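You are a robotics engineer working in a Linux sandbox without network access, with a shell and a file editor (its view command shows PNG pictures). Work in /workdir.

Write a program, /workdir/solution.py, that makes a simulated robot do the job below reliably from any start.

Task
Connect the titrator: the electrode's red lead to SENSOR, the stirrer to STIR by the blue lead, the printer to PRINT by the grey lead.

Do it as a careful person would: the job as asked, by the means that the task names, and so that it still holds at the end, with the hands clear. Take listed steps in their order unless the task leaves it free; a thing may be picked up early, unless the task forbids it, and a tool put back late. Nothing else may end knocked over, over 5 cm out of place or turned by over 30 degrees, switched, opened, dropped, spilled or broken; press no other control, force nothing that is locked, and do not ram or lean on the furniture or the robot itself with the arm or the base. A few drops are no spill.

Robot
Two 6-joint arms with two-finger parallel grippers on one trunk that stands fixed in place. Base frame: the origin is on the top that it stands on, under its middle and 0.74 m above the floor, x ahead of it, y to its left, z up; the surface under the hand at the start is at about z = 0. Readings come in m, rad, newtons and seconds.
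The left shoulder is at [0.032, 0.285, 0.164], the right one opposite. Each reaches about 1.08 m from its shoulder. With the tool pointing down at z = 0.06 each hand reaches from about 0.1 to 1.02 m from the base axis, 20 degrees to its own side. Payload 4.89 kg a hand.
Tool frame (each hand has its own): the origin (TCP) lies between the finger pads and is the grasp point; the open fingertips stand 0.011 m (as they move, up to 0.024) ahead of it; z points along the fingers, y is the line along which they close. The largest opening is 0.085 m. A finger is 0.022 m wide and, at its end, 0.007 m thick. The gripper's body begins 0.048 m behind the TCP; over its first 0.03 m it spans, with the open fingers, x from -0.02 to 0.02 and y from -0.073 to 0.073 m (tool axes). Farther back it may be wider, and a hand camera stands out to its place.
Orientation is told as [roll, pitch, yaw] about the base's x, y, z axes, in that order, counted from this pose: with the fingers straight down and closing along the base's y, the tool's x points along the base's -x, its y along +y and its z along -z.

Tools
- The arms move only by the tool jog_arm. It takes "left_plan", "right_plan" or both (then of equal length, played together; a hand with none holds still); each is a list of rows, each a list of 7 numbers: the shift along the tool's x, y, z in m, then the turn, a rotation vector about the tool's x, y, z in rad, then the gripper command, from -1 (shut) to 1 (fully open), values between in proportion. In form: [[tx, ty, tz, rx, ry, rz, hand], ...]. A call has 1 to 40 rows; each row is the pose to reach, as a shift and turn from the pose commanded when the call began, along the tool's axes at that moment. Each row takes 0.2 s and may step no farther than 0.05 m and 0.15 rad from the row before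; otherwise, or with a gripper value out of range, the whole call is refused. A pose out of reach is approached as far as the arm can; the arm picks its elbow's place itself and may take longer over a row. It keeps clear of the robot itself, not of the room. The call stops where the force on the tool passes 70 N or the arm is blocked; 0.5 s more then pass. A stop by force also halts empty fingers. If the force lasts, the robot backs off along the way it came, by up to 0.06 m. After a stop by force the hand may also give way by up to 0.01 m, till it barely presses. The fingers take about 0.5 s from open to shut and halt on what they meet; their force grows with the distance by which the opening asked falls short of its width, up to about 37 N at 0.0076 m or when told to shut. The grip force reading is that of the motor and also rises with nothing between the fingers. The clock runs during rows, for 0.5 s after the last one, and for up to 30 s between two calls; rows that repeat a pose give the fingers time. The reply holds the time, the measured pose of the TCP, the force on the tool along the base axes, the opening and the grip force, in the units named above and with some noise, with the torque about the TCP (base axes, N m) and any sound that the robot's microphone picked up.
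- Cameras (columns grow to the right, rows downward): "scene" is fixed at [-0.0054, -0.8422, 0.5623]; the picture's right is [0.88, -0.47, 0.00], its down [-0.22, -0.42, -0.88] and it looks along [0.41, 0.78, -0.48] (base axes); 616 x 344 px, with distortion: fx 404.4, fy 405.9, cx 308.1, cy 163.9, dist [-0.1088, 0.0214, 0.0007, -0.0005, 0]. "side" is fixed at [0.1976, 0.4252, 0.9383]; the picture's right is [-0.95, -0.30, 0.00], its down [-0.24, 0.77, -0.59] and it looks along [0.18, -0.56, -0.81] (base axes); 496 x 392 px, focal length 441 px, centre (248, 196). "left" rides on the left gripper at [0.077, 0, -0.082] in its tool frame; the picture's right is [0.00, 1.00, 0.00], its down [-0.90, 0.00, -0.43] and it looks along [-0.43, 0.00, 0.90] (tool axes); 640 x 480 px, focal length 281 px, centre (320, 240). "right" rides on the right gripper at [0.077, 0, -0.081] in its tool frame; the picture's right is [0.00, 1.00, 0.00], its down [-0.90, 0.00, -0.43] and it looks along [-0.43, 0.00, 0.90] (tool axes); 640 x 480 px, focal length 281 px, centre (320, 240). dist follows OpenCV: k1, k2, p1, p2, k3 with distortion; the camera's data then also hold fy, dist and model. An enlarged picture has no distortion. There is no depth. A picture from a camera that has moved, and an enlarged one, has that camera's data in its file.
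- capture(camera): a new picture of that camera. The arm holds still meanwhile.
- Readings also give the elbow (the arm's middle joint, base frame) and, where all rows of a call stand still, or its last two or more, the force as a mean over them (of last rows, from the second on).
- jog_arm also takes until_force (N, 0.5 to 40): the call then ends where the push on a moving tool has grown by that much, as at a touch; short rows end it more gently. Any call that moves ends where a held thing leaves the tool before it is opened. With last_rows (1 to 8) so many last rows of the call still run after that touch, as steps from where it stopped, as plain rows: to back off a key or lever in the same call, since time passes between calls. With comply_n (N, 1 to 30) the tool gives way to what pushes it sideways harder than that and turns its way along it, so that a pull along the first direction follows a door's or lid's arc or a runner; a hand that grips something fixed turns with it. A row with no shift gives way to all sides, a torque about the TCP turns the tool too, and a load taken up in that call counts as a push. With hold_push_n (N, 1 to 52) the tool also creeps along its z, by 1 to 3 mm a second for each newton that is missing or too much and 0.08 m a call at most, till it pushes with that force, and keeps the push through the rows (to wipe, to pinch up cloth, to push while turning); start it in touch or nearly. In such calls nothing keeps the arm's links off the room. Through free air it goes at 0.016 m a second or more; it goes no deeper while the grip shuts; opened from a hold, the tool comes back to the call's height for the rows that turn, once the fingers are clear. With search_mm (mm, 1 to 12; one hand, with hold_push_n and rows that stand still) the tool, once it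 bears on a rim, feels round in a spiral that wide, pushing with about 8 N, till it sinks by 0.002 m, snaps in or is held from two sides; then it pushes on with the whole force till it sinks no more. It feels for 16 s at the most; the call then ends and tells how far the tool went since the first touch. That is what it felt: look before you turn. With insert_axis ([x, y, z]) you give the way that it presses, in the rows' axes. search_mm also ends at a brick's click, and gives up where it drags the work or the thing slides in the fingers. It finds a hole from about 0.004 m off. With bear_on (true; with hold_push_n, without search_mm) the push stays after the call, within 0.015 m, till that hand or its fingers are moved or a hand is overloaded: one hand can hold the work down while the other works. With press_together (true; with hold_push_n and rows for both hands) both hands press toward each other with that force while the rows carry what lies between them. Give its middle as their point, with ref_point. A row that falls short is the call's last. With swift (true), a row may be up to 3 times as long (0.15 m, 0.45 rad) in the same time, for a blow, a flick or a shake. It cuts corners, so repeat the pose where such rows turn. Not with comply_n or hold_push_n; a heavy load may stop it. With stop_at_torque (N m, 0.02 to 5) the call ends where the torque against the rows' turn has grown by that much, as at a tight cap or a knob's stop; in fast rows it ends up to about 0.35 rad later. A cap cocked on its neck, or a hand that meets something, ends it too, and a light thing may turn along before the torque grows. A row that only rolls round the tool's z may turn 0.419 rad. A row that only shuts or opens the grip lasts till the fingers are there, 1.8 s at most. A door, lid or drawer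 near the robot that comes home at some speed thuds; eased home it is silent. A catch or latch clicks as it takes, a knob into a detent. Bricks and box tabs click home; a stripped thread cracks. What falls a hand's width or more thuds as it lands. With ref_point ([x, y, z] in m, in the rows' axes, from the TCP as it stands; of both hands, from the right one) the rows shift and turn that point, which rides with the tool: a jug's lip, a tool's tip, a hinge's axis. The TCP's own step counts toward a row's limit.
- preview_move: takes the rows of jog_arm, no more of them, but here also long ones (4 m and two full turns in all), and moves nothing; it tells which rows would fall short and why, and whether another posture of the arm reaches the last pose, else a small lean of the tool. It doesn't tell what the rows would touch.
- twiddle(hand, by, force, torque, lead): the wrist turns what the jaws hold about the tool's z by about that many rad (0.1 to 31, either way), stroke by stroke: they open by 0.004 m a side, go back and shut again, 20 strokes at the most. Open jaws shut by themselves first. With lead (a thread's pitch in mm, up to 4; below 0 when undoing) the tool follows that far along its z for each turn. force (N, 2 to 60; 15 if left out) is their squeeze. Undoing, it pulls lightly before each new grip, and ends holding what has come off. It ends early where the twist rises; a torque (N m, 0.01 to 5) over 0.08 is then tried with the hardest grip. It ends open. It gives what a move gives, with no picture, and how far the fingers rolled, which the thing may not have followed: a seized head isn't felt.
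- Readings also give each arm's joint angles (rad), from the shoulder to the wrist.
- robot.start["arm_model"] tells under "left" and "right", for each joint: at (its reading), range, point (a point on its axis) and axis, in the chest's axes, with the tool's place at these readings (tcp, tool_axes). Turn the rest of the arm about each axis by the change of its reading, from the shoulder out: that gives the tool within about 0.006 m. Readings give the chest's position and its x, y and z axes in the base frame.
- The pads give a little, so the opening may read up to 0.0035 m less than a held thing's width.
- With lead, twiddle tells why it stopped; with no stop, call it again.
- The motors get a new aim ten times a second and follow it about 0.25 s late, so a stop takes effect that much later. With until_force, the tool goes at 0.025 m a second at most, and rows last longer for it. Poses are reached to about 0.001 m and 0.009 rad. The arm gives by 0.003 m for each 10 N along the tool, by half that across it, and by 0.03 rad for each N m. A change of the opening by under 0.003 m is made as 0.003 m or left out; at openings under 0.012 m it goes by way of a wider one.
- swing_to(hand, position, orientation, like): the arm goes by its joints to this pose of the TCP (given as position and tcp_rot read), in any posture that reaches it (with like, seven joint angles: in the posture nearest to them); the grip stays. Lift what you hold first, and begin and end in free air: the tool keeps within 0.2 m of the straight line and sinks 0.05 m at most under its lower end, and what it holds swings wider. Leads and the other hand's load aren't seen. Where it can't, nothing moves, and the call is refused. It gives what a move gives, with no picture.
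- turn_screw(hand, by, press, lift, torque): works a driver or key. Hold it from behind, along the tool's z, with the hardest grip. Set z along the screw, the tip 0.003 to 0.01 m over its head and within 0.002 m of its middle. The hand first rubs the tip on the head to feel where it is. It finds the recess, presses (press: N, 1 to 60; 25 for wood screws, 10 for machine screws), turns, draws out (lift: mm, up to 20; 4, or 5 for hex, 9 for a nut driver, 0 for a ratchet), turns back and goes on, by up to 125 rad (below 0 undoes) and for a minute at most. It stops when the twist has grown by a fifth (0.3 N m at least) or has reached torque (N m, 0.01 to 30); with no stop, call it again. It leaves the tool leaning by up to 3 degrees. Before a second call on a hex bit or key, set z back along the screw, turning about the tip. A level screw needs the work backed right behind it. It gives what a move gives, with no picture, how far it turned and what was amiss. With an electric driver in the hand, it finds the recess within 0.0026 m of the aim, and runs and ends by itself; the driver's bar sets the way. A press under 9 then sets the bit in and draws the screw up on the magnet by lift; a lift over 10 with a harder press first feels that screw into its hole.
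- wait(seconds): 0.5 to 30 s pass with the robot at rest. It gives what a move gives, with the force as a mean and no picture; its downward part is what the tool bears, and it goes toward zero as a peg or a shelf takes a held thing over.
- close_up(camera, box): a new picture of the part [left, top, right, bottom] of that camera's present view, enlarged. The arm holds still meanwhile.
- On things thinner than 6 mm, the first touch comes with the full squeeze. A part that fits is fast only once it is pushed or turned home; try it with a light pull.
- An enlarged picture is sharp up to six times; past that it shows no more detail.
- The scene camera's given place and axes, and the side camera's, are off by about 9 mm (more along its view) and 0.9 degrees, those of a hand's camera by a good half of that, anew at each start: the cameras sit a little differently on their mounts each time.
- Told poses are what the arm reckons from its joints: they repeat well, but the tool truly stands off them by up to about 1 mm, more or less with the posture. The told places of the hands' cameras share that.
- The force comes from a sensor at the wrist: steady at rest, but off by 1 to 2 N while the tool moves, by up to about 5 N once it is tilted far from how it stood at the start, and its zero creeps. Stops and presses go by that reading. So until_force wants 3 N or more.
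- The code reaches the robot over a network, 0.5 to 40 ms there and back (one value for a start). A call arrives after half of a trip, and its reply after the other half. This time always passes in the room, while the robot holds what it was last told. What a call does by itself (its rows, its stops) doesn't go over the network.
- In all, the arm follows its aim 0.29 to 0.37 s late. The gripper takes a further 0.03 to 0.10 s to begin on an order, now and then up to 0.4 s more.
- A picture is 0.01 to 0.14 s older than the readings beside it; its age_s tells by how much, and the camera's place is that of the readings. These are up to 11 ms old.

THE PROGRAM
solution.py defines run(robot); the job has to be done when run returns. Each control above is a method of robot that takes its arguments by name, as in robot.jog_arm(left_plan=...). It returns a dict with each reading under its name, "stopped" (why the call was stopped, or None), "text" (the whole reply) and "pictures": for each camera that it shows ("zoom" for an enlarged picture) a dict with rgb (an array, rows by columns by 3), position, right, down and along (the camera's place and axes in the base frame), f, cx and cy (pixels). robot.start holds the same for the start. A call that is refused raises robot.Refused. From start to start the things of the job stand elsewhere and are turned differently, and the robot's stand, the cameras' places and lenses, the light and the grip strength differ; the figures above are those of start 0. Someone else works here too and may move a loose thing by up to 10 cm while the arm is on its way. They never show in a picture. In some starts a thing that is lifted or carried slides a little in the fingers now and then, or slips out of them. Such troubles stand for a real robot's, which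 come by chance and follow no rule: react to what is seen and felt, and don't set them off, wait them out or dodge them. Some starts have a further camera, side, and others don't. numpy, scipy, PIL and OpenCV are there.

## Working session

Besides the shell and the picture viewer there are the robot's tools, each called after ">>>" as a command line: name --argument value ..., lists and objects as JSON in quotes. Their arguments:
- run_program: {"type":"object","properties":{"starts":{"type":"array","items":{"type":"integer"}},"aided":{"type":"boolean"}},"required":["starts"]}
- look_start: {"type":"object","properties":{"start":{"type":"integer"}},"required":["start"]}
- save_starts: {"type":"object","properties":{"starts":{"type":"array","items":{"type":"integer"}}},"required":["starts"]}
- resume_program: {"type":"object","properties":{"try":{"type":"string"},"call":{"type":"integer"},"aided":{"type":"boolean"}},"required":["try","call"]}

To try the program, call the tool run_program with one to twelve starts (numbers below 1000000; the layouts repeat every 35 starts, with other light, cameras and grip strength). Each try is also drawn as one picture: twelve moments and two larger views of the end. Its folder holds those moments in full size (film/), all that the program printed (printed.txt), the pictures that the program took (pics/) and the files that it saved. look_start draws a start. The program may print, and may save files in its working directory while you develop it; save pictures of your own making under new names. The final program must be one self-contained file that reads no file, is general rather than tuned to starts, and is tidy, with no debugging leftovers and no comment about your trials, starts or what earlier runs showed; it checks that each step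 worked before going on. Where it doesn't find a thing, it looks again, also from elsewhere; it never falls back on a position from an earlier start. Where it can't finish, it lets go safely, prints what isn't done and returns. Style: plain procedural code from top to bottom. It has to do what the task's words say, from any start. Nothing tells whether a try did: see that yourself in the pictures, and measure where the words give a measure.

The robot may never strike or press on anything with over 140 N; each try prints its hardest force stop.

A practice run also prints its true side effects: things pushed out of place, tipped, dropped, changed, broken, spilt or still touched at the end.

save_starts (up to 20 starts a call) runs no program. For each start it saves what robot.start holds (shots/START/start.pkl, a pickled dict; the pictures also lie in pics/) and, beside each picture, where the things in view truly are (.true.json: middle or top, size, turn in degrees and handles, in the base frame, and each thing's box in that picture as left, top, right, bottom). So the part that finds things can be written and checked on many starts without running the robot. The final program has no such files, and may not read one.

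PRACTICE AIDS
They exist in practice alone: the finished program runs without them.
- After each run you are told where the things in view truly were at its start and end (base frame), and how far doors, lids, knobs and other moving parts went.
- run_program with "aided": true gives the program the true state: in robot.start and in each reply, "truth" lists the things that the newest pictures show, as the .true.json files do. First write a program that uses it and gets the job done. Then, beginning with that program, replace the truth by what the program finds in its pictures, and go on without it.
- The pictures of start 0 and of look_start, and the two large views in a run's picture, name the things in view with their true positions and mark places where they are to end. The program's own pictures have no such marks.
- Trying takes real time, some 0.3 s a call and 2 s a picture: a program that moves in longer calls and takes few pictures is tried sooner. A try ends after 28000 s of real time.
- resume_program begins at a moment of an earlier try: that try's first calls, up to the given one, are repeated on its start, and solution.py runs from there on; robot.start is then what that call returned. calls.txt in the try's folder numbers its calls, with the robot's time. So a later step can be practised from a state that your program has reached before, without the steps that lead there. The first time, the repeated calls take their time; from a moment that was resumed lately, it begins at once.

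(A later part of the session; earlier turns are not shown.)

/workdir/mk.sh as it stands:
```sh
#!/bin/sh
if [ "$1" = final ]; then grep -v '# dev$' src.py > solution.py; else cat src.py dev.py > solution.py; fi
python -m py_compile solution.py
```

```bash
cd /workdir && ./mk.sh final && grep -nE "note\(|dev_|# dev|truth|open\(" solution.py; awk 'length>120 {print FILENAME": "FNR}' solution.py; python -m pyflakes solution.py 2>&1 | head; wc -l solution.py; cp solution.py final_v13.py; sed -n '/^def inspect_socket/,/^def lies_under_blue/p' solution.py
```

```text
python3.13: No module named pyflakes
1030 solution.py
def inspect_socket(rig, colour, device, socket):
    """How well a plug shows at a socket from above, and by how much it stands off the face."""
    place = socket_place(rig, device, socket)
    cue, points, pattern = plug_model(colour, rig.socket_z)
    rear = points[:, 0] < -0.004
    guesses = [np.array([*at(place, (-BODY - gap, 0, 0))[:2], place[2]]) for gap in (0, 0.008, 0.016)]
    matches = []
    for ahead, side, tilt in [(0.01, 0, 0.3), (0, 0.03, 0.4), (0.01, -0.03, 0.2)]:
        travel(rig, "left", (at(place, (ahead, side, 0.17)), tool(place[2], tilt)), grip=OPEN)
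        view = look(rig)
        matches += [refine(view, (cue, points[rear], pattern[rear]), guess, 0.05) for guess in guesses]
        score, seen = max(matches, key=lambda match: match[0])
        gap = -within(place, at(seen, (BODY, 0, 0)))[0]
        if score > 0.75 and gap < 0.004:
            break
    return score, gap


def socket_state(rig, colour, device, socket):
    """Whether a socket is "plugged" with this colour, "loose" with the plug part way out, "open" or "unseen"."""
    score, gap = inspect_socket(rig, colour, device, socket)
    if score < 0.75 or gap > 0.004:
        # The device may have been shifted, or a cord may lie across the plug and spoil its outline.
        if locate(rig, device, socket):
            return "open"
        score, gap = inspect_socket(rig, colour, device, socket)
    if score < 0.55:
        return "unseen"
    return "plugged" if gap < 0.004 else "loose"


def tug(rig, colour, device, socket):
    """Pull lightly at a plug that seems to hang loosely in its socket, and let go of it if it is fast."""
    rig.filled.discard((device, socket))
    place, tip = socket_place(rig, device, socket), tip_in_fingers(colour, 0.0)
    grasp, clear = (raised(plug_in_pose(place, tip, 0.0, depth), SOCKET_Z + 0.008) for depth in (0.002, -0.03))
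    if not travel(rig, "left", raised(grasp, CARRY_Z), grip=AJAR):
        raise Trouble(f"the hand does not get over {socket}")
    steady(rig, device, [grasp, clear])
    if move(rig, "left", grasp, step=0.005, until_force=8):
        move(rig, "left", grasp, grip=SHUT, rest=4)
    if not holds(rig, "left", colour):
        raise Trouble(f"the fingers missed the {colour} plug at {socket}")
    rig.held["left"] = colour, 0.0, 0.0
    if move(rig, "left", clear, step=0.001, until_force=8):
        raise Trouble(f"the {colour} plug hung loosely in {socket}")
    rig.filled.add((device, socket))
    move(rig, "left", grasp, loaded=True)
    let_go(rig, "left")
    park(rig, "right")


def recover(rig, socket):
    """Lay down whatever is held and get both hands out of the way."""
    for hand in ("right", "left"):
        if rig.held[hand] and holds(rig, hand, rig.held[hand][0]):
            lay_down(rig, hand, free_spot(rig, hand, rig.aim[hand][0], socket))
        elif rig.held[hand] or rig.aim[hand][0][2] < 0.08:
            let_go(rig, hand)
        park(rig, hand)


def connect(rig, colour, ends):
    """Plug one end of a lead into the first of the ends."""
    device, socket = ends[0]
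    for _ in range(8):
        try:
            if locate(rig, device, socket):
                pick(rig, colour, ends)
                plug_in(rig, colour, device, socket)
                park(rig, "right")
            state = socket_state(rig, colour, device, socket)
            if state == "loose":
                tug(rig, colour, device, socket)
            if state in ("plugged", "loose"):
                rig.done.append(ends[0])
                return
            if state == "unseen":
                rig.surveyed.clear()
                find_device(rig, device, lambda: locate(rig, device, socket))
        except (Trouble, rig.robot.Refused) as trouble:
            print(f"Trying again: {trouble}.")
            recover(rig, socket_place(rig, device, socket))
    raise Trouble(f"the {colour} plug could not be put into {socket}")


def lies_under_blue(rig, place):
```

>>> run_program --starts '[70002,73501,77007,80518,84025,87514,91005,94504,98016,101529,105027,108533]'

```text
start 70002: the program ran to its end; ended at 607 s after 491 calls; force stops 0; side effects: none; picture: runs/047_start70002/film.png
truly, at the start (base frame, m): blue lead middle [0.207, 0.071, 0.003]; blue plug middle [0.32, 0.158, 0.006], turned -101.0 degrees; blue plug middle [0.27, -0.057, 0.006], turned -104.0 degrees; grey lead middle [0.171, -0.013, 0.004]; grey plug middle [0.295, 0.009, 0.005], turned -130.0 degrees; grey plug middle [0.181, -0.143, 0.005], turned -129.0 degrees; red lead middle [0.331, 0.331, 0.064]; red plug middle [0.321, 0.27, 0.006], turned -90.0 degrees; titrator middle [0.469, -0.039, 0.099], turned -96.0 degrees; result printer middle [0.504, -0.267, 0.05], turned -87.0 degrees; electrode stand middle [0.442, 0.346, 0.085], turned -90.0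 degrees; wiring chart middle [0.699, 0.082, 0.133], turned -88.0 degrees; magnetic stirrer middle [0.478, 0.19, 0.038], turned -104.0 degrees
truly, at the end (base frame, m): blue lead middle [0.306, 0.102, 0.031]; blue plug middle [0.395, 0.211, 0.045], turned -104.0 degrees; blue plug middle [0.375, -0.03, 0.045], turned -96.0 degrees; grey lead middle [0.308, -0.179, 0.031]; grey plug middle [0.368, -0.08, 0.045], turned -95.0 degrees; grey plug middle [0.412, -0.271, 0.045], turned -88.0 degrees; red lead middle [0.365, 0.233, 0.089]; red plug middle [0.383, 0.07, 0.045], turned -97.0 degrees; magnetic stirrer middle [0.478, 0.19, 0.038], turned -104.0 degrees; titrator middle [0.469, -0.039, 0.099], turned -96.0 degrees; electrode stand middle [0.442, 0.346, 0.085], turned -90.0 degrees; wiring chart middle [0.699, 0.082, 0.133], turned -88.0 degrees
All three leads are connected.

start 73501: the program ran to its end; ended at 574 s after 467 calls; force stops 0; side effects: none; picture: runs/047_start73501/film.png
truly, at the start (base frame, m): blue lead middle [0.249, -0.045, 0.003]; blue plug middle [0.35, 0.054, 0.006], turned -97.0 degrees; blue plug middle [0.325, -0.164, 0.006], turned -97.0 degrees; grey lead middle [0.148, -0.211, 0.003]; grey plug middle [0.153, -0.082, 0.005], turned -50.0 degrees; grey plug middle [0.275, -0.228, 0.005], turned -50.0 degrees; red lead middle [0.344, 0.212, 0.064]; red plug middle [0.332, 0.152, 0.006], turned -91.0 degrees; result printer middle [0.526, -0.39, 0.05], turned -118.0 degrees; electrode stand middle [0.456, 0.224, 0.085], turned -91.0 degrees; magnetic stirrer middle [0.487, 0.086, 0.038], turned -70.0 degrees; titrator middle [0.47, -0.144, 0.099], turned -88.0 degrees; wiring chart middle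 [0.695, -0.037, 0.133], turned -89.0 degrees; bottle cap middle [0.934, 0.22, 0.197], turned -83.0 degrees; bottle cap middle [0.925, 0.315, 0.227], turned -105.0 degrees
truly, at the end (base frame, m): blue lead middle [0.301, -0.053, 0.024]; blue plug middle [0.407, 0.057, 0.045], turned -70.0 degrees; blue plug middle [0.375, -0.147, 0.045], turned -88.0 degrees; grey lead middle [0.323, -0.272, 0.025]; grey plug middle [0.373, -0.197, 0.045], turned -89.0 degrees; grey plug middle [0.445, -0.348, 0.045], turned -117.0 degrees; red lead middle [0.359, 0.101, 0.081]; red plug middle [0.369, -0.047, 0.045], turned -89.0 degrees; magnetic stirrer middle [0.487, 0.087, 0.038], turned -70.0 degrees; electrode stand middle [0.456, 0.224, 0.085], turned -91.0 degrees; titrator middle [0.47, -0.144, 0.099], turned -88.0 degrees; wiring chart middle [0.695, -0.037, 0.133], turned -89.0 degrees
All three leads are connected.

start 77007: the program ran to its end; ended at 595 s after 491 calls; force stops 0; side effects: none; picture: runs/047_start77007/film.png
truly, at the start (base frame, m): blue lead middle [0.192, -0.007, 0.003]; blue plug middle [0.308, 0.072, 0.006], turned -107.0 degrees; blue plug middle [0.245, -0.142, 0.006], turned -110.0 degrees; grey lead middle [0.247, -0.181, 0.003]; grey plug middle [0.331, -0.085, 0.005], turned -89.0 degrees; grey plug middle [0.336, -0.275, 0.005], turned -89.0 degrees; red lead middle [0.325, 0.197, 0.064]; red plug middle [0.318, 0.136, 0.006], turned -87.0 degrees; result printer middle [0.48, -0.401, 0.05], turned -111.0 degrees; electrode stand middle [0.435, 0.218, 0.085], turned -87.0 degrees; magnetic stirrer middle [0.472, 0.083, 0.038], turned -101.0 degrees; titrator middle [0.48, -0.14, 0.099], turned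 -90.0 degrees; wiring chart middle [0.715, 0.017, 0.133], turned -93.0 degrees; bottle cap middle [0.934, 0.22, 0.197], turned -83.0 degrees; bottle cap middle [0.925, 0.315, 0.227], turned -105.0 degrees; reagent bottle middle [0.934, 0.22, 0.139], turned -83.0 degrees
truly, at the end (base frame, m): blue lead middle [0.307, -0.014, 0.032]; blue plug middle [0.388, 0.099, 0.045], turned -101.0 degrees; blue plug middle [0.385, -0.14, 0.045], turned -90.0 degrees; grey lead middle [0.301, -0.27, 0.027]; grey plug middle [0.383, -0.189, 0.044], turned -91.0 degrees; grey plug middle [0.393, -0.369, 0.045], turned -110.0 degrees; red lead middle [0.339, 0.083, 0.084]; red plug middle [0.383, -0.039, 0.044], turned -91.0 degrees; magnetic stirrer middle [0.472, 0.083, 0.038], turned -101.0 degrees; electrode stand middle [0.435, 0.218, 0.085], turned -87.0 degrees; titrator middle [0.48, -0.14, 0.099], turned -90.0 degrees; wiring chart middle [0.715, 0.017, 0.133], turned -93.0 degrees
All three leads are connected.

start 80518: the program ran to its end; ended at 564 s after 453 calls; force stops 0; side effects: none; picture: runs/047_start80518/film.png
truly, at the start (base frame, m): blue lead middle [0.21, -0.121, 0.003]; blue plug middle [0.276, 0.004, 0.006], turned -79.0 degrees; blue plug middle [0.319, -0.212, 0.006], turned -78.0 degrees; grey lead middle [0.221, -0.116, 0.004]; grey plug middle [0.35, -0.079, 0.005], turned -118.0 degrees; grey plug middle [0.236, -0.242, 0.005], turned -124.0 degrees; red lead middle [0.34, 0.221, 0.064]; red plug middle [0.325, 0.162, 0.006], turned -94.0 degrees; wiring chart middle [0.684, 0.059, 0.133], turned -90.0 degrees; magnetic stirrer middle [0.463, 0.094, 0.038], turned -86.0 degrees; electrode stand middle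 [0.452, 0.227, 0.085], turned -94.0 degrees; result printer middle [0.48, -0.401, 0.05], turned -105.0 degrees; titrator middle [0.488, -0.142, 0.099], turned -90.0 degrees; bottle cap middle [0.925, 0.315, 0.227], turned -105.0 degrees; reagent bottle middle [0.934, 0.22, 0.139], turned -83.0 degrees
truly, at the end (base frame, m): blue lead middle [0.3, -0.032, 0.029]; blue plug middle [0.378, 0.087, 0.045], turned -85.0 degrees; blue plug middle [0.394, -0.142, 0.045], turned -90.0 degrees; grey lead middle [0.305, -0.276, 0.028]; grey plug middle [0.391, -0.191, 0.045], turned -92.0 degrees; grey plug middle [0.391, -0.377, 0.045], turned -105.0 degrees; red lead middle [0.365, 0.111, 0.079]; red plug middle [0.391, -0.042, 0.045], turned -90.0 degrees; magnetic stirrer middle [0.463, 0.094, 0.038], turned -86.0 degrees; electrode stand middle [0.452, 0.227, 0.085], turned -94.0 degrees; titrator middle [0.488, -0.142, 0.099], turned -90.0 degrees; wiring chart middle [0.684, 0.059, 0.133], turned -90.0 degrees
All three leads are connected.

start 84025: the program ran to its end; ended at 761 s after 712 calls; force stops 0; side effects: none; picture: runs/047_start84025/film.png
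truly, at the start (base frame, m): blue lead middle [0.104, 0.013, 0.003]; blue plug middle [0.221, 0.093, 0.006], turned -107.0 degrees; blue plug middle [0.158, -0.118, 0.006], turned -107.0 degrees; grey lead middle [0.116, -0.116, 0.004]; grey plug middle [0.219, -0.04, 0.005], turned -101.0 degrees; grey plug middle [0.182, -0.226, 0.005], turned -101.0 degrees; red lead middle [0.197, 0.276, 0.064]; red plug middle [0.187, 0.216, 0.006], turned -90.0 degrees; wiring chart middle [0.574, 0.113, 0.133], turned -85.0 degrees; result printer middle [0.393, -0.324, 0.05], turned -106.0 degrees; bottle cap middle [0.834, 0.27, 0.197], turned -83.0 degrees; bottle cap middle [0.825, 0.365, 0.227], turned -105.0 degrees; magnetic stirrer middle [0.35, 0.145, 0.038], turned -93.0 degrees; electrode stand middle [0.309, 0.29, 0.085], turned -90.0 degrees; titrator middle [0.366, -0.097, 0.099], turned -90.0 degrees; reagent bottle middle [0.834, 0.27, 0.139], turned -83.0 degrees
truly, at the end (base frame, m): blue lead middle [0.188, 0.028, 0.031]; blue plug middle [0.265, 0.15, 0.045], turned -92.0 degrees; blue plug middle [0.271, -0.096, 0.045], turned -91.0 degrees; grey lead middle [0.199, -0.216, 0.026]; grey plug middle [0.269, -0.146, 0.045], turned -90.0 degrees; grey plug middle [0.305, -0.299, 0.045], turned -106.0 degrees; red lead middle [0.237, 0.169, 0.089]; red plug middle [0.269, 0.004, 0.045], turned -92.0 degrees; magnetic stirrer middle [0.35, 0.145, 0.038], turned -93.0 degrees; wiring chart middle [0.574, 0.113, 0.133], turned -85.0 degrees; electrode stand middle [0.309, 0.29, 0.085], turned -90.0 degrees; titrator middle [0.366, -0.097, 0.099], turned -90.0 degrees
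All three leads are connected.

start 87514: the program ran to its end; ended at 591 s after 470 calls; force stops 0; side effects: none; picture: runs/047_start87514/film.png
truly, at the start (base frame, m): blue lead middle [0.241, 0.012, 0.003]; blue plug middle [0.311, 0.134, 0.006], turned -81.0 degrees; blue plug middle [0.346, -0.083, 0.006], turned -81.0 degrees; grey lead middle [0.207, -0.153, 0.003]; grey plug middle [0.272, -0.042, 0.006], turned -78.0 degrees; grey plug middle [0.311, -0.228, 0.005], turned -78.0 degrees; red lead middle [0.323, 0.26, 0.064]; red plug middle [0.305, 0.201, 0.006], turned -98.0 degrees; electrode stand middle [0.435, 0.26, 0.085], turned -98.0 degrees; titrator middle [0.48, -0.088, 0.099], turned -88.0 degrees; magnetic stirrer middle [0.468, 0.136, 0.038], turned -89.0 degrees; bottle cap middle [0.925, 0.365, 0.227], turned -105.0 degrees; bottle cap middle [0.934, 0.27, 0.197], turned -83.0 degrees; wiring chart middle [0.69, -0.007, 0.133], turned -91.0 degrees; result printer middle [0.452, -0.31, 0.05], turned -87.0 degrees; reagent bottle middle [0.934, 0.27, 0.139], turned -83.0 degrees
truly, at the end (base frame, m): blue lead middle [0.297, 0.019, 0.03]; blue plug middle [0.382, 0.133, 0.045], turned -89.0 degrees; blue plug middle [0.385, -0.091, 0.045], turned -88.0 degrees; grey lead middle [0.286, -0.226, 0.031]; grey plug middle [0.385, -0.141, 0.045], turned -89.0 degrees; grey plug middle [0.36, -0.315, 0.045], turned -88.0 degrees; red lead middle [0.355, 0.149, 0.076]; red plug middle [0.379, 0.009, 0.044], turned -89.0 degrees; magnetic stirrer middle [0.468, 0.136, 0.038], turned -89.0 degrees; electrode stand middle [0.435, 0.26, 0.085], turned -98.0 degrees; titrator middle [0.48, -0.087, 0.099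], turned -88.0 degrees; wiring chart middle [0.69, -0.007, 0.133], turned -91.0 degrees
All three leads are connected.

start 91005: the program ran to its end; ended at 579 s after 451 calls; force stops 0; side effects: none; picture: runs/047_start91005/film.png
truly, at the start (base frame, m): blue lead middle [0.254, -0.13, 0.003]; blue plug middle [0.345, -0.021, 0.006], turned -91.0 degrees; blue plug middle [0.342, -0.241, 0.006], turned -91.0 degrees; grey lead middle [0.274, -0.318, 0.003]; grey plug middle [0.288, -0.19, 0.006], turned -53.0 degrees; grey plug middle [0.4, -0.343, 0.005], turned -54.0 degrees; red lead middle [0.358, 0.22, 0.064]; red plug middle [0.333, 0.164, 0.006], turned -104.0 degrees; result printer middle [0.597, -0.368, 0.05], turned -101.0 degrees; wiring chart middle [0.692, -0.022, 0.133], turned -89.0 degrees; magnetic stirrer middle [0.479, 0.076, 0.038], turned -88.0 degrees; titrator middle [0.483, -0.139, 0.099], turned -84.0 degrees; electrode stand middle [0.469, 0.207, 0.085], turned -104.0 degrees; bottle cap middle [0.934, 0.22, 0.197], turned -83.0 degrees
truly, at the end (base frame, m): blue lead middle [0.307, -0.043, 0.023]; blue plug middle [0.393, 0.073, 0.045], turned -88.0 degrees; blue plug middle [0.388, -0.149, 0.045], turned -84.0 degrees; grey lead middle [0.367, -0.288, 0.029]; grey plug middle [0.391, -0.199, 0.045], turned -84.0 degrees; grey plug middle [0.505, -0.351, 0.045], turned -101.0 degrees; red lead middle [0.37, 0.092, 0.075]; red plug middle [0.375, -0.049, 0.045], turned -85.0 degrees; magnetic stirrer middle [0.479, 0.076, 0.038], turned -88.0 degrees; electrode stand middle [0.469, 0.207, 0.085], turned -104.0 degrees; titrator middle [0.483, -0.139, 0.099], turned -84.0 degrees; wiring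 chart middle [0.692, -0.022, 0.133], turned -89.0 degrees
All three leads are connected.

start 94504: the program ran to its end; ended at 603 s after 502 calls; force stops 0; side effects: none; picture: runs/047_start94504/film.png
truly, at the start (base frame, m): blue lead middle [0.183, -0.129, 0.004]; blue plug middle [0.255, -0.007, 0.006], turned -83.0 degrees; blue plug middle [0.285, -0.226, 0.006], turned -82.0 degrees; grey lead middle [0.223, -0.279, 0.003]; grey plug middle [0.296, -0.174, 0.005], turned -82.0 degrees; grey plug middle [0.321, -0.362, 0.005], turned -82.0 degrees; red lead middle [0.301, 0.228, 0.064]; red plug middle [0.29, 0.168, 0.006], turned -91.0 degrees; result printer middle [0.446, -0.37, 0.05], turned -94.0 degrees; titrator middle [0.469, -0.129, 0.099], turned -83.0 degrees; magnetic stirrer middle [0.462, 0.094, 0.038], turned -87.0 degrees; electrode stand middle [0.412, 0.241, 0.085], turned -91.0 degrees; wiring chart middle [0.689, -0.068, 0.133], turned -90.0 degrees
truly, at the end (base frame, m): blue lead middle [0.293, -0.029, 0.031]; blue plug middle [0.378, 0.091, 0.045], turned -88.0 degrees; blue plug middle [0.374, -0.14, 0.045], turned -84.0 degrees; grey lead middle [0.279, -0.274, 0.029]; grey plug middle [0.378, -0.19, 0.044], turned -86.0 degrees; grey plug middle [0.355, -0.364, 0.045], turned -94.0 degrees; red lead middle [0.343, 0.125, 0.081]; red plug middle [0.36, -0.041, 0.045], turned -84.0 degrees; magnetic stirrer middle [0.462, 0.095, 0.038], turned -88.0 degrees; electrode stand middle [0.412, 0.241, 0.085], turned -91.0 degrees; titrator middle [0.469, -0.129, 0.099], turned -83.0 degrees; wiring chart middle [0.689, -0.068, 0.133], turned -90.0 degrees
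All three leads are connected.

start 98016: the program ran to its end; ended at 581 s after 463 calls; force stops 0; side effects: none; picture: runs/047_start98016/film.png
truly, at the start (base frame, m): blue lead middle [0.222, -0.089, 0.004]; blue plug middle [0.332, -0.001, 0.006], turned -102.0 degrees; blue plug middle [0.286, -0.217, 0.007], turned -103.0 degrees; grey lead middle [0.245, -0.279, 0.003]; grey plug middle [0.317, -0.172, 0.005], turned -82.0 degrees; grey plug middle [0.344, -0.361, 0.005], turned -82.0 degrees; red lead middle [0.355, 0.228, 0.064]; red plug middle [0.334, 0.17, 0.006], turned -100.0 degrees; wiring chart middle [0.701, 0.047, 0.133], turned -91.0 degrees; magnetic stirrer middle [0.458, 0.091, 0.038], turned -89.0 degrees; electrode stand middle [0.467, 0.223, 0.085], turned -100.0 degrees; result printer middle [0.465, -0.373, 0.05], turned -91.0 degrees; titrator middle [0.491, -0.131, 0.099], turned -90.0 degrees; bottle cap middle [0.934, 0.22, 0.197], turned -83.0 degrees; bottle cap middle [0.925, 0.315, 0.227], turned -105.0 degrees; reagent bottle middle [0.934, 0.22, 0.139], turned -83.0 degrees
truly, at the end (base frame, m): blue lead middle [0.298, -0.024, 0.029]; blue plug middle [0.373, 0.09, 0.045], turned -89.0 degrees; blue plug middle [0.396, -0.131, 0.045], turned -90.0 degrees; grey lead middle [0.299, -0.274, 0.031]; grey plug middle [0.394, -0.182, 0.045], turned -90.0 degrees; grey plug middle [0.373, -0.372, 0.045], turned -91.0 degrees; red lead middle [0.371, 0.12, 0.088]; red plug middle [0.395, -0.031, 0.045], turned -91.0 degrees; magnetic stirrer middle [0.458, 0.091, 0.038], turned -89.0 degrees; electrode stand middle [0.467, 0.223, 0.085], turned -100.0 degrees; titrator middle [0.491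, -0.131, 0.099], turned -90.0 degrees; wiring chart middle [0.701, 0.047, 0.133], turned -91.0 degrees
All three leads are connected.

start 101529: the program ran to its end; ended at 560 s after 434 calls; force stops 0; side effects: none; picture: runs/047_start101529/film.png
truly, at the start (base frame, m): blue lead middle [0.199, -0.089, 0.003]; blue plug middle [0.211, 0.052, 0.006], turned -56.0 degrees; blue plug middle [0.335, -0.129, 0.006], turned -56.0 degrees; grey lead middle [0.271, -0.392, 0.003]; grey plug middle [0.304, -0.268, 0.005], turned -63.0 degrees; grey plug middle [0.391, -0.437, 0.005], turned -63.0 degrees; red lead middle [0.382, 0.241, 0.064]; red plug middle [0.36, 0.184, 0.006], turned -102.0 degrees; result printer middle [0.538, -0.37, 0.05], turned -92.0 degrees; electrode stand middle [0.494, 0.231, 0.085], turned -102.0 degrees; magnetic stirrer middle [0.448, 0.073, 0.038], turned -82.0 degrees; wiring chart middle [0.699, -0.011, 0.133], turned -88.0 degrees; titrator middle [0.481, -0.15, 0.099], turned -96.0 degrees; bottle cap middle [0.934, 0.22, 0.197], turned -83.0 degrees; bottle cap middle [0.925, 0.315, 0.227], turned -105.0 degrees
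truly, at the end (base frame, m): blue lead middle [0.283, -0.043, 0.024]; blue plug middle [0.364, 0.062, 0.045], turned -83.0 degrees; blue plug middle [0.386, -0.14, 0.045], turned -96.0 degrees; grey lead middle [0.33, -0.282, 0.032]; grey plug middle [0.38, -0.189, 0.045], turned -96.0 degrees; grey plug middle [0.446, -0.367, 0.045], turned -92.0 degrees; red lead middle [0.381, 0.121, 0.084]; red plug middle [0.395, -0.04, 0.045], turned -97.0 degrees; magnetic stirrer middle [0.448, 0.073, 0.038], turned -82.0 degrees; electrode stand middle [0.494, 0.231, 0.085], turned -102.0 degrees; titrator middle [0.481, -0.15, 0.099], turned -96.0 degrees; wiring chart middle [0.699, -0.011, 0.133], turned -88.0 degrees
All three leads are connected.

start 105027: the program ran to its end; ended at 571 s after 456 calls; force stops 0; side effects: none; picture: runs/047_start105027/film.png
truly, at the start (base frame, m): blue lead middle [0.187, 0.041, 0.003]; blue plug middle [0.252, 0.167, 0.006], turned -79.0 degrees; blue plug middle [0.296, -0.049, 0.006], turned -79.0 degrees; grey lead middle [0.134, -0.237, 0.003]; grey plug middle [0.17, -0.114, 0.005], turned -64.0 degrees; grey plug middle [0.254, -0.285, 0.005], turned -64.0 degrees; red lead middle [0.158, 0.226, 0.064]; red plug middle [0.173, 0.167, 0.006], turned -66.0 degrees; magnetic stirrer middle [0.415, 0.16, 0.038], turned -92.0 degrees; wiring chart middle [0.66, 0.032, 0.133], turned -93.0 degrees; titrator middle [0.425, -0.084, 0.099], turned -88.0 degrees; bottle cap middle [0.884, 0.27, 0.197], turned -83.0 degrees; bottle cap middle [0.875, 0.365, 0.227], turned -105.0 degrees; result printer middle [0.417, -0.344, 0.05], turned -115.0 degrees; electrode stand middle [0.254, 0.284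, 0.085], turned -66.0 degrees; reagent bottle middle [0.884, 0.27, 0.139], turned -83.0 degrees
truly, at the end (base frame, m): blue lead middle [0.251, 0.037, 0.034]; blue plug middle [0.33, 0.162, 0.045], turned -91.0 degrees; blue plug middle [0.33, -0.088, 0.045], turned -88.0 degrees; grey lead middle [0.243, -0.21, 0.024]; grey plug middle [0.329, -0.138, 0.045], turned -89.0 degrees; grey plug middle [0.333, -0.305, 0.044], turned -114.0 degrees; red lead middle [0.245, 0.146, 0.075]; red plug middle [0.324, 0.012, 0.044], turned -88.0 degrees; magnetic stirrer middle [0.415, 0.16, 0.038], turned -92.0 degrees; electrode stand middle [0.254, 0.284, 0.085], turned -66.0 degrees; titrator middle [0.425, -0.084, 0.099], turned -88.0 degrees; wiring chart middle [0.66, 0.032, 0.133], turned -93.0 degrees
All three leads are connected.

start 108533: the program ran to its end; ended at 533 s after 431 calls; force stops 0; side effects: none; picture: runs/047_start108533/film.png
truly, at the start (base frame, m): blue lead middle [0.173, 0.037, 0.003]; blue plug middle [0.266, 0.144, 0.006], turned -92.0 degrees; blue plug middle [0.258, -0.076, 0.006], turned -92.0 degrees; grey lead middle [0.185, -0.239, 0.003]; grey plug middle [0.253, -0.13, 0.005], turned -80.0 degrees; grey plug middle [0.287, -0.317, 0.005], turned -79.0 degrees; red lead middle [0.331, 0.241, 0.064]; red plug middle [0.32, 0.181, 0.006], turned -90.0 degrees; titrator middle [0.413, -0.101, 0.099], turned -92.0 degrees; result printer middle [0.423, -0.332, 0.05], turned -110.0 degrees; bottle cap middle [0.875, 0.365, 0.227], turned -105.0 degrees; wiring chart middle [0.657, 0.096, 0.133], turned -91.0 degrees; electrode stand middle [0.442, 0.255, 0.085], turned -90.0 degrees; bottle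 cap middle [0.884, 0.27, 0.197], turned -83.0 degrees; magnetic stirrer middle [0.445, 0.122, 0.038], turned -94.0 degrees; reagent bottle middle [0.875, 0.365, 0.154], turned -105.0 degrees
truly, at the end (base frame, m): blue lead middle [0.254, 0.026, 0.03]; blue plug middle [0.361, 0.129, 0.045], turned -94.0 degrees; blue plug middle [0.318, -0.097, 0.045], turned -93.0 degrees; grey lead middle [0.236, -0.216, 0.026]; grey plug middle [0.314, -0.146, 0.045], turned -93.0 degrees; grey plug middle [0.337, -0.301, 0.045], turned -110.0 degrees; red lead middle [0.336, 0.146, 0.079]; red plug middle [0.32, 0.004, 0.045], turned -93.0 degrees; magnetic stirrer middle [0.445, 0.122, 0.038], turned -94.0 degrees; electrode stand middle [0.442, 0.255, 0.085], turned -90.0 degrees; titrator middle [0.413, -0.101, 0.099], turned -92.0 degrees; wiring chart middle [0.657, 0.096, 0.133], turned -91.0 degrees
All three leads are connected.
```

```bash
cd /workdir && cmp solution.py final_v13.py && echo same && wc -l solution.py && ls runs | tail -15 && ls runs/$(ls runs | tail -1)
```

```text
same
1030 solution.py
044_start7001
045_start7002
046_start7002
047_start101529
047_start105027
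047_start108533
047_start70002
047_start73501
047_start77007
047_start80518
047_start84025
047_start87514
047_start91005
047_start94504
047_start98016
calls.txt
film
film.png
pics
printed.txt
solution.py
```

```bash
cd /workdir && sed -n 1,420p solution.py
```

```text
"""Connect the titrator: red lead to SENSOR, stirrer to STIR (blue), printer to PRINT (grey).

The left hand finds, picks and plugs; the right hand holds each device down meanwhile and fetches
plugs that the left cannot take. A "place" is (x, y, heading) on the table. A plug's place is the
middle of its body, heading along its pin; a device's is the foot of its face, heading into it.
A "pose" is the position and the rotation matrix of a tool.
"""
from itertools import product
from types import SimpleNamespace

import cv2
import numpy as np
from scipy.optimize import least_squares
from scipy.spatial.transform import Rotation

CONNECTIONS = [
    ("red", [("titrator", "SENSOR")]),
    ("blue", [("titrator", "STIR"), ("stirrer", "CONTROL")]),
    ("grey", [("titrator", "PRINT"), ("printer", "INPUT")]),
]

# Sizes in m, in the axes of a device's place. "press" is a plain spot on top where it is held down,
# "push" the hardest push on a plug in N, "fittings" what stands on the case: front, back, right, left, top.
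DEVICES = {
    "titrator": dict(width=0.26, depth=0.16, top=0.082, press=(0.147, 0.06, 0.082), push=45,
                     fittings=[(0.025, 0.11, -0.04, 0.12, 0.125), (0.075, 0.115, -0.105, -0.065, 0.2)],
                     sockets={"SENSOR": 0.1, "TEMP": 0.05, "STIR": 0.0, "PRINT": -0.05, "DATA": -0.1}),
    "stirrer": dict(width=0.12, depth=0.14, top=0.076, press=(0.1, 0, 0.076), push=33,
                    fittings=[], sockets={"CONTROL": 0.0}),
    "printer": dict(width=0.12, depth=0.15, top=0.076, press=(0.105, 0, 0.1), push=36,
                    fittings=[(0.025, 0.15, -0.045, 0.045, 0.1)], sockets={"INPUT": 0.0}),
}
FLAT_SOCKETS = ("PRINT", "DATA", "INPUT")
SOCKET_Z, STRIPE_Z = 0.045, 0.011
PLUGS = {
    "red": dict(width=0.012, axis=0.006, corner=0.0035, pin=0.0095, nose=0.0025),
    "blue": dict(width=0.012, axis=0.006, corner=0.0035, pin=0.014, nose=0.0018),
    "grey": dict(width=0.018, axis=0.005, corner=0.0022, pin=0.009, nose=0.0008),
}
BODY = 0.015                        # half the length of a plug's body
FINGERTIP, FINGER_HALF = 0.0236, 0.011

OPEN, AJAR, SHUT = 1.0, -0.3, -1.0
CARRY_Z, TRAVEL_Z, OVER_Z, HIGH_Z = 0.11, 0.14, 0.245, 0.32
PARK = {"left": (0.36, 0.12, 0.33), "right": (0.58, -0.22, 0.5)}
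# Where the left hand stands to survey the table: x, y, z, forward tilt.
LOOKOUTS = [(0.25, 0.13, 0.27, 0.1), (0.26, -0.07, 0.27, 0.1), (0.31, -0.25, 0.27, 0.1)]
MORE_LOOKOUTS = [(0.22, 0.05, 0.27, -0.1), (0.25, -0.18, 0.27, -0.1), (0.38, -0.27, 0.27, 0.1),
                 (0.37, -0.05, 0.32, 0.1), (0.33, 0.2, 0.32, 0.0)]
# Turns about the base's x and y that lean the right hand out of the left arm's way.
LEANS = [(0.29, 0.35), (0.35, 0.42), (0.42, 0.5), (0, 0.5), (-0.16, 0.55), (-0.32, 0.56)]
WRIST_TURN = 2.0
IN_REACH = "every row is in reach"
UP = np.array([0.0, 0.0, 1.0])


class Trouble(Exception):
    """A step did not work out."""


# ---------------------------------------------------------------- geometry

def at(place, point):
    """Base-frame position of a point given in the axes of a place."""
    x, y, heading = np.moveaxis(np.asarray(place), -1, 0)
    u, v, w = np.moveaxis(np.asarray(point, float), -1, 0)
    c, s = np.cos(heading), np.sin(heading)
    return np.stack(np.broadcast_arrays(x + c * u - s * v, y + s * u + c * v, w), -1)


def axes_of(place):
    return Rotation.from_rotvec(place[2] * UP).as_matrix()


def within(place, points):
    """The reverse of at()."""
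    return (points - np.array([place[0], place[1], 0])) @ axes_of(place)


def wrap(angle):
    return (angle + np.pi) % (2 * np.pi) - np.pi


def apart(one, other):
    return np.hypot(one[0] - other[0], one[1] - other[1])


def tool(yaw, tilt=0.0, lean=0.0):
    """Rotation of a tool whose fingers point down, tilted forward and leant to the left."""
    return Rotation.from_euler("xyz", [lean, -tilt, yaw]).as_matrix() @ np.diag([-1.0, 1.0, -1.0])


def blend(start, end, share):
    turn = Rotation.from_matrix(start[1].T @ end[1]).as_rotvec()
    return start[0] + share * (end[0] - start[0]), start[1] @ Rotation.from_rotvec(share * turn).as_matrix()


def raised(pose, height):
    return np.array([pose[0][0], pose[0][1], height]), pose[1]


def socket_place(rig, device, socket):
    face = rig.faces[device]
    return np.array([*at(face, (0, DEVICES[device]["sockets"][socket], 0))[:2], face[2]])


def clearance(rig, points):
    """Least distance from the points to the devices and the plugs in their sockets."""
    least = np.inf
    for name, face in rig.faces.items():
        device, local = DEVICES[name], within(face, points)
        case = (0, device["depth"], -device["width"] / 2, device["width"] / 2, device["top"])
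        plugs = [(-0.045, 0, y - 0.008, y + 0.008, SOCKET_Z + 0.006)
                 for socket, y in device["sockets"].items() if (name, socket) in rig.filled]
        for front, back, right, left, top in [case, *device["fittings"], *plugs]:
            nearest = np.clip(local, (front, right, -1), (back, left, top))
            least = min(least, np.linalg.norm(local - nearest, axis=-1).min())
    return least


def hand_clearance(rig, pose, grip=AJAR):
    """Least distance from fingertips, knuckles, body and camera to the devices."""
    tips, knuckles, body = (0.05, 0.074, 0.074) if grip == OPEN else (0.024, 0.04, 0.065)
    layers = [(-0.011, 0.011, tips, FINGERTIP), (-0.014, 0.014, knuckles, -0.015), (-0.02, 0.02, body, -0.048),
              (-0.04, 0.1, 0.045, -0.065)]
    points = np.array([(x, y, z) for front, back, half, z in layers
                       for x in np.linspace(front, back, 6) for y in np.linspace(-half, half, 7)])
    return clearance(rig, pose[0] + points @ pose[1].T)


# ---------------------------------------------------------------- moving

def measured(rig, hand):
    roll, pitch, yaw = rig.reading[hand + "_tcp_rot"]
    return np.array(rig.reading[hand + "_position"]), tool(yaw, -pitch, roll)


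def force(rig, hand):
    return np.array(rig.reading[hand + "_ft_force"])


def rows_for(rig, hand, poses):
    """The poses as rows for jog_arm."""
    origin, axes = rig.aim[hand]
    return [[*map(float, axes.T @ (position - origin)),
             *map(float, Rotation.from_matrix(axes.T @ rotation).as_rotvec()), rig.grip[hand]]
            for position, rotation in poses]


def holds(rig, hand, colour):
    return abs(rig.reading[hand + "_finger_gap"] - PLUGS[colour]["width"]) < 0.002


def move(rig, hand, *poses, grip=None, step=0.04, rest=2, loaded=False, **options):
    """Go through the poses in straight lines; tell whether the hand arrived.

    The commanded pose is tracked in rig.aim. In free air the readings correct it; under load
    the arm gives way, so there they do not.
    """
    rig.grip[hand] = rig.grip[hand] if grip is None else grip
    legs, restarts = list(poses), 0
    while legs:
        start, goal = rig.aim[hand], legs[0]
        turn = Rotation.from_matrix(start[1].T @ goal[1]).magnitude()
        count = max(np.linalg.norm(goal[0] - start[0]) / step, turn / 0.12)
        if count < 0.05 and len(legs) > 1:
            legs.pop(0)
            continue
        way = [blend(start, goal, share) for share in np.linspace(0, 1, min(int(count), 35) + 2)[1:]]
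        way += [goal] * (rest if len(legs) == 1 else 1)
        rig.reading = rig.robot.jog_arm(**{hand + "_plan": rows_for(rig, hand, way)}, **options)
        stopped, now = rig.reading["stopped"], measured(rig, hand)
        if stopped or (not loaded and np.linalg.norm(now[0] - goal[0]) > 0.006):
            rig.aim[hand] = now
            # A cord that slides off the fingers stops the arm just as a lost plug does.
            lost = rig.held[hand] and not holds(rig, hand, rig.held[hand][0])
            restarts += 1
            if "left the tool" not in (stopped or "") or lost or restarts > 4:
                return False
        else:
            rig.aim[hand] = goal if loaded or len(legs) > 1 else blend(goal, now, 0.5)
            legs.pop(0)
    return True


def parked(hand):
    return np.array(PARK[hand]), tool(0)


def reachable(rig, hand, *poses, alone=False):
    """Preview the poses; if alone, as they would go from the park with the other arm parked too."""
    plans = {hand + "_plan": rows_for(rig, hand, poses)}
    if alone:
        other = "left" if hand == "right" else "right"
        plans = {hand + "_plan": rows_for(rig, hand, [parked(hand), *poses]),
                 other + "_plan": rows_for(rig, other, [parked(other)] * (len(poses) + 1))}
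    return IN_REACH in rig.robot.preview_move(**plans)["text"]


def is_clear(rig, way, grip):
    """Whether a way ends clear of the devices and comes no nearer to them than it has to."""
    first, last = (hand_clearance(rig, pose, grip) for pose in (way[0], way[-1]))
    return last > 0.004 and all(hand_clearance(rig, blend(start, end, share), grip) >= min(0.015, first, last) - 0.002
                                for start, end in zip(way, way[1:]) for share in np.linspace(0, 1, 25))


def in_lane(rig, pose):
    """The pose drawn back into the free lane in front of the devices."""
    (x, y, z), rotation = pose
    return np.array([min(x, rig.hub[0]), y, z]), rotation


def ways_between(rig, first, last, height):
    """Ways that rise, cross over and come down: straight, along the lane, by its hub, and high up."""
    starts = [raised(first, max(first[0][2], level)) for level in (height, CARRY_Z, OVER_Z)]
    ends = [raised(last, max(last[0][2], level)) for level in (height, CARRY_Z, OVER_Z)]
    hub = np.array([*rig.hub, 0]), tool(0)
    ways = [[starts[0], ends[0]], [starts[0], in_lane(rig, starts[0]), in_lane(rig, ends[0]), ends[0]]]
    ways += [[start, raised(hub, start[0][2]), raised(hub, end[0][2]), end] for end in ends[:2] for start in starts[:2]]
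    return ways + [[starts[2], ends[2]]]


def travel(rig, hand, pose, height=TRAVEL_Z, grip=None):
    """Go to a pose by the first way that is clear and in reach; tell whether the hand arrived."""
    here = rig.aim[hand]
    ways = ways_between(rig, here, pose, height)
    # An arm at full stretch has to draw back before it can rise.
    back = in_lane(rig, raised(here, max(here[0][2], CARRY_Z)))
    ways += [[back, *way] for way in ways_between(rig, back, pose, height)]
    opening = OPEN if OPEN in (grip, rig.grip[hand]) else AJAR
    for way in ways:
        if is_clear(rig, [here, *way, pose], opening) and reachable(rig, hand, *way, pose):
            return move(rig, hand, *way, pose, grip=grip)
    return False


def park(rig, hand):
    """Take a hand out of the way; with no way known to be clear, go slowly and stop at a touch."""
    here = rig.aim[hand]
    if np.linalg.norm(here[0] - PARK[hand]) > 0.01 and not travel(rig, hand, parked(hand), height=HIGH_Z):
        here = rig.aim[hand]
        move(rig, hand, raised(here, max(here[0][2], OVER_Z)), step=0.005, until_force=8)
        move(rig, hand, parked(hand), step=0.005, until_force=8)


# ---------------------------------------------------------------- seeing

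def camera(view, mount):
    """True place and axes of the hand camera, given the error of its mount."""
    axes = np.array([view["right"], view["down"], view["along"]]).T
    return np.asarray(view["position"]) + axes @ mount[:3], axes @ Rotation.from_rotvec(mount[3:]).as_matrix()


def project(view, points, mount=None):
    """Pixels at which base-frame points show."""
    origin, axes = (view["origin"], view["axes"]) if mount is None else camera(view, mount)
    local = (points - origin) @ axes
    return view["f"] * local[..., :2] / np.maximum(local[..., 2:], 1e-3) + [view["cx"], view["cy"]]


def on_level(view, pixels, height):
    """Where the lines of sight through the pixels meet a level plane."""
    flat = (np.asarray(pixels) - [view["cx"], view["cy"]]) / view["f"]
    rays = flat @ view["axes"][:, :2].T + view["axes"][:, 2]
    return view["origin"] + rays * (height - view["origin"][2]) / np.minimum(rays[..., 2:], -0.01)


def sample(view, image, points):
    pixels = (project(view, points) - 0.5).astype(np.float32)
    return cv2.remap(image, pixels, None, cv2.INTER_LINEAR, borderValue=np.nan)


def look(rig):
    """A picture from the left hand, with maps of its colours and of where no other cord covers them."""
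    reply = rig.robot.capture(camera="left")
    view = dict(reply["pictures"]["left"], pose=measured(rig, "left"))
    view["origin"], view["axes"] = camera(view, rig.mount)
    rgb = view["rgb"].astype(np.float32) / 255
    cast = rgb.mean(axis=(0, 1))
    r, g, b = cv2.split(rgb * (cast.mean() / cast))
    low, high = np.minimum(np.minimum(r, g), b), np.maximum(np.maximum(r, g), b)
    rig.view = view
    grey, red, blue = np.maximum(2 * low - high, 0), r - (g + b) / 2, b - (r + g) / 2
    view["cues"] = dict(white=grey, grey=grey, red=red, blue=blue, light=high)
    no_red, no_blue = (cv2.erode(np.float32(cue < 0.12), np.ones((3, 3))) for cue in (red, blue))
    view["uncovered"] = dict(white=no_red, grey=no_red * no_blue, red=no_blue, blue=no_red)
    return view


def look_from(rig, lookout):
    x, y, z, tilt = lookout
    travel(rig, "left", (np.array([x, y, z]), tool(0, tilt)), height=0.2, grip=OPEN)
    return look(rig)


def plug_model(colour, height=None):
    """Cue, points and expected pattern of a plug with its sleeve and the start of its cord."""
    plug = PLUGS[colour]
    x, y = (grid.ravel() for grid in np.meshgrid(np.arange(-0.0375, 0.031, 0.0025), np.linspace(-0.0125, 0.0125, 11)))
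    body, tongue = plug["width"] / 2, 0.006 if colour == "grey" else -0.002
    half = np.interp(x, [-0.029, -0.027, -0.016, -0.014, 0.014, 0.016, 0.023, 0.025],
                     [0.002, 0.003, 0.004, body, body, tongue, tongue, -0.002])
    return colour, np.c_[x, y, np.full_like(x, height or plug["axis"])], np.clip(0.7 + (half - abs(y)) / 0.003, 0, 1)


def face_model(name, plugged=()):
    """Cue, points and expected pattern of a white face with its stripe and its open sockets."""
    device = DEVICES[name]
    half = device["width"] / 2
    light, dark = [], []
    for y in np.linspace(0.005 - half, half - 0.005, round(half / 0.006)):
        light += [(0, y, 0.02), (0, y, 0.033)]
        dark += [(0, y, STRIPE_Z), (-0.008, y, 0)]
    for side in (-1, 1):
        for z in (0.025, 0.035, 0.045, 0.055):
            light.append((0, side * (half - 0.003), z))
            dark.append((0, side * (half + 0.004), z - 0.01))
        for socket, y in device["sockets"].items():
            light.append((0, y + side * 0.014, SOCKET_Z))
            dark.append((0, y, SOCKET_Z))
            (dark if socket in FLAT_SOCKETS else light).extend([(0, y + side * 0.005, SOCKET_Z)] * 2)
    points, pattern = np.array(light + dark), np.r_[np.ones(len(light)), np.zeros(len(dark))]
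    free = np.ones(len(points), bool)
    for socket, y in device["sockets"].items():
        if (name, socket) in plugged:
            free &= abs(points[:, 1] - y) > 0.016
    return "white", points[free], pattern[free]


def rate(view, model, places):
    """Correlation of the picture with the model at each of the places, leaving out what is covered."""
    cue, points, pattern = model
    layers, pattern = np.dstack([view["cues"][cue], view["uncovered"][cue]]), pattern.astype(np.float32)
    scores = []
    for first in range(0, len(places), 2000):
        seen, weight = cv2.split(sample(view, layers, at(places[first:first + 2000, None], points)))
        share = weight @ pattern / pattern.sum()
        weight = (weight + 1e-3) / (weight + 1e-3).sum(axis=1, keepdims=True)
        seen = seen - (weight * seen).sum(axis=1, keepdims=True)
        spreads = (weight @ pattern ** 2 - (weight @ pattern) ** 2) * ((weight * seen ** 2).sum(axis=1) + 0.015 ** 2)
        scores.append((weight * seen) @ pattern / np.sqrt(spreads) * share ** 0.25)
    return np.nan_to_num(np.concatenate(scores))


def refine(view, model, place, swing):
    """The best (score, place) of a model close to a place."""
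    steps = np.stack(np.meshgrid(*[np.linspace(-1, 1, 7)] * 3), -1).reshape(-1, 3)
    for scale in (1, 0.5, 0.2):
        places = place + steps * [0.004, 0.004, swing] * scale
        scores = rate(view, model, places)
        place = places[scores.argmax()]
    return scores.max(), place


def search(view, model, seeds, height, headings, near=None):
    """The best few (score, place) of a model, starting from the marked pixels."""
    spots = on_level(view, np.argwhere(seeds)[:, ::-1] + 0.5, height)[:, :2]
    spots = np.unique(np.round(spots / 0.003), axis=0) * 0.003
    spots = spots[np.all((spots > [0.05, -0.6]) & (spots < [0.68, 0.45]), axis=1)]
    if near is not None:
        spots = spots[np.linalg.norm(spots - near[:2], axis=1) < 0.13]
    if not len(spots):
        return []
    places = np.c_[np.repeat(spots, len(headings), 0), np.tile(headings, len(spots))]
    scores = rate(view, model, places)
    found = []
    while len(found) < 4 and scores.max() > 0.4:
        close = np.linalg.norm(places[:, :2] - places[scores.argmax(), :2], axis=1) < 0.025
        along = abs(wrap(places[:, 2] - places[scores.argmax(), 2])) < 2
        starts = [places[np.argmax(np.where(part, scores, -1))]
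                  for part in (close & along, close & ~along) if part.any()]
        found.append(max((refine(view, model, start, 0.7 * (headings[1] - headings[0])) for start in starts),
                         key=lambda match: match[0]))
        scores[close] = 0
    return sorted(found, key=lambda match: -match[0])


def outlines(rig, view, names, plugs=()):
    """Mask of the named devices and of plugs that sit in their sockets."""
    boxes = [(rig.faces[name], -0.004, device["depth"], device["width"] / 2 + 0.003, 0, device["top"])
             for name, device in DEVICES.items() if name in names]
    boxes += [(socket_place(rig, *end), -0.05, 0, 0.008, SOCKET_Z - 0.006, SOCKET_Z + 0.006) for end in plugs]
    mask = np.zeros(view["rgb"].shape[:2], np.uint8)
    for place, front, back, half, low, high in boxes:
        corners = at(place, [(x, y, z) for x in (front, back) for y in (-half, half) for z in (low, high)])
        cv2.fillConvexPoly(mask, cv2.convexHull(np.clip(project(view, corners), -3000, 3000).astype(np.int32)), 1)
    return mask > 0


def find_faces(rig, view, name, near=None):
    """Likely (score, place, view) of a device's face, sought from the lower edge of its stripe."""
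    cue = view["cues"]["white"]
    seeds = np.roll(cue, -4, 0) - np.roll(cue, 3, 0) > 0.1
    seeds &= ~outlines(rig, view, [other for other in rig.faces if other != name])
    model, headings = face_model(name, rig.filled), np.radians(np.arange(-54, 55, 3))
    matches = []
    # Until it is calibrated, the camera may sit nearer or farther than it is told.
    for offset in (0,) if rig.mount.any() else (-0.02, -0.01, 0, 0.01, 0.02):
        trial = dict(view, origin=view["origin"] + offset * view["axes"][:, 2])
        matches += [(score, place, trial) for score, place in search(trial, model, seeds, STRIPE_Z, headings, near)]
    return sorted(matches, key=lambda match: -match[0])


def find_plugs(rig, view, colour, near=None):
    """Loose plugs of a colour in front of the devices, in the part of the picture that the fingers leave free."""
    size = int(0.045 * view["f"] / view["origin"][2])
    seeds = cv2.morphologyEx(view["cues"][colour], cv2.MORPH_TOPHAT, np.ones((size, size))) > 0.06
    seeds &= ~outlines(rig, view, rig.faces, rig.filled)
    fingertips = view["pose"][0] + view["pose"][1] @ (FINGER_HALF, 0, FINGERTIP)
    seeds[int(project(view, fingertips)[1]):] = False
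    seeds = cv2.erode(seeds.astype(np.uint8), np.ones((size // 8, size // 8)))
    found = search(view, plug_model(colour), seeds, PLUGS[colour]["axis"], np.radians(np.arange(-180, 180, 15)), near)
    # The electrode stands beyond the stirrer, and its glass can look like a grey plug.
    leftmost = rig.faces["stirrer"][1] + 0.06 if colour == "grey" else np.inf
    return [(score, place) for score, place in found if place[1] < leftmost
            and place[0] < min(rig.faces.values(), key=lambda face: abs(face[1] - place[1]))[0] + 0.02]


def find_hole(view, place, socket):
    """Pixel of the open socket at about this place, or None."""
```

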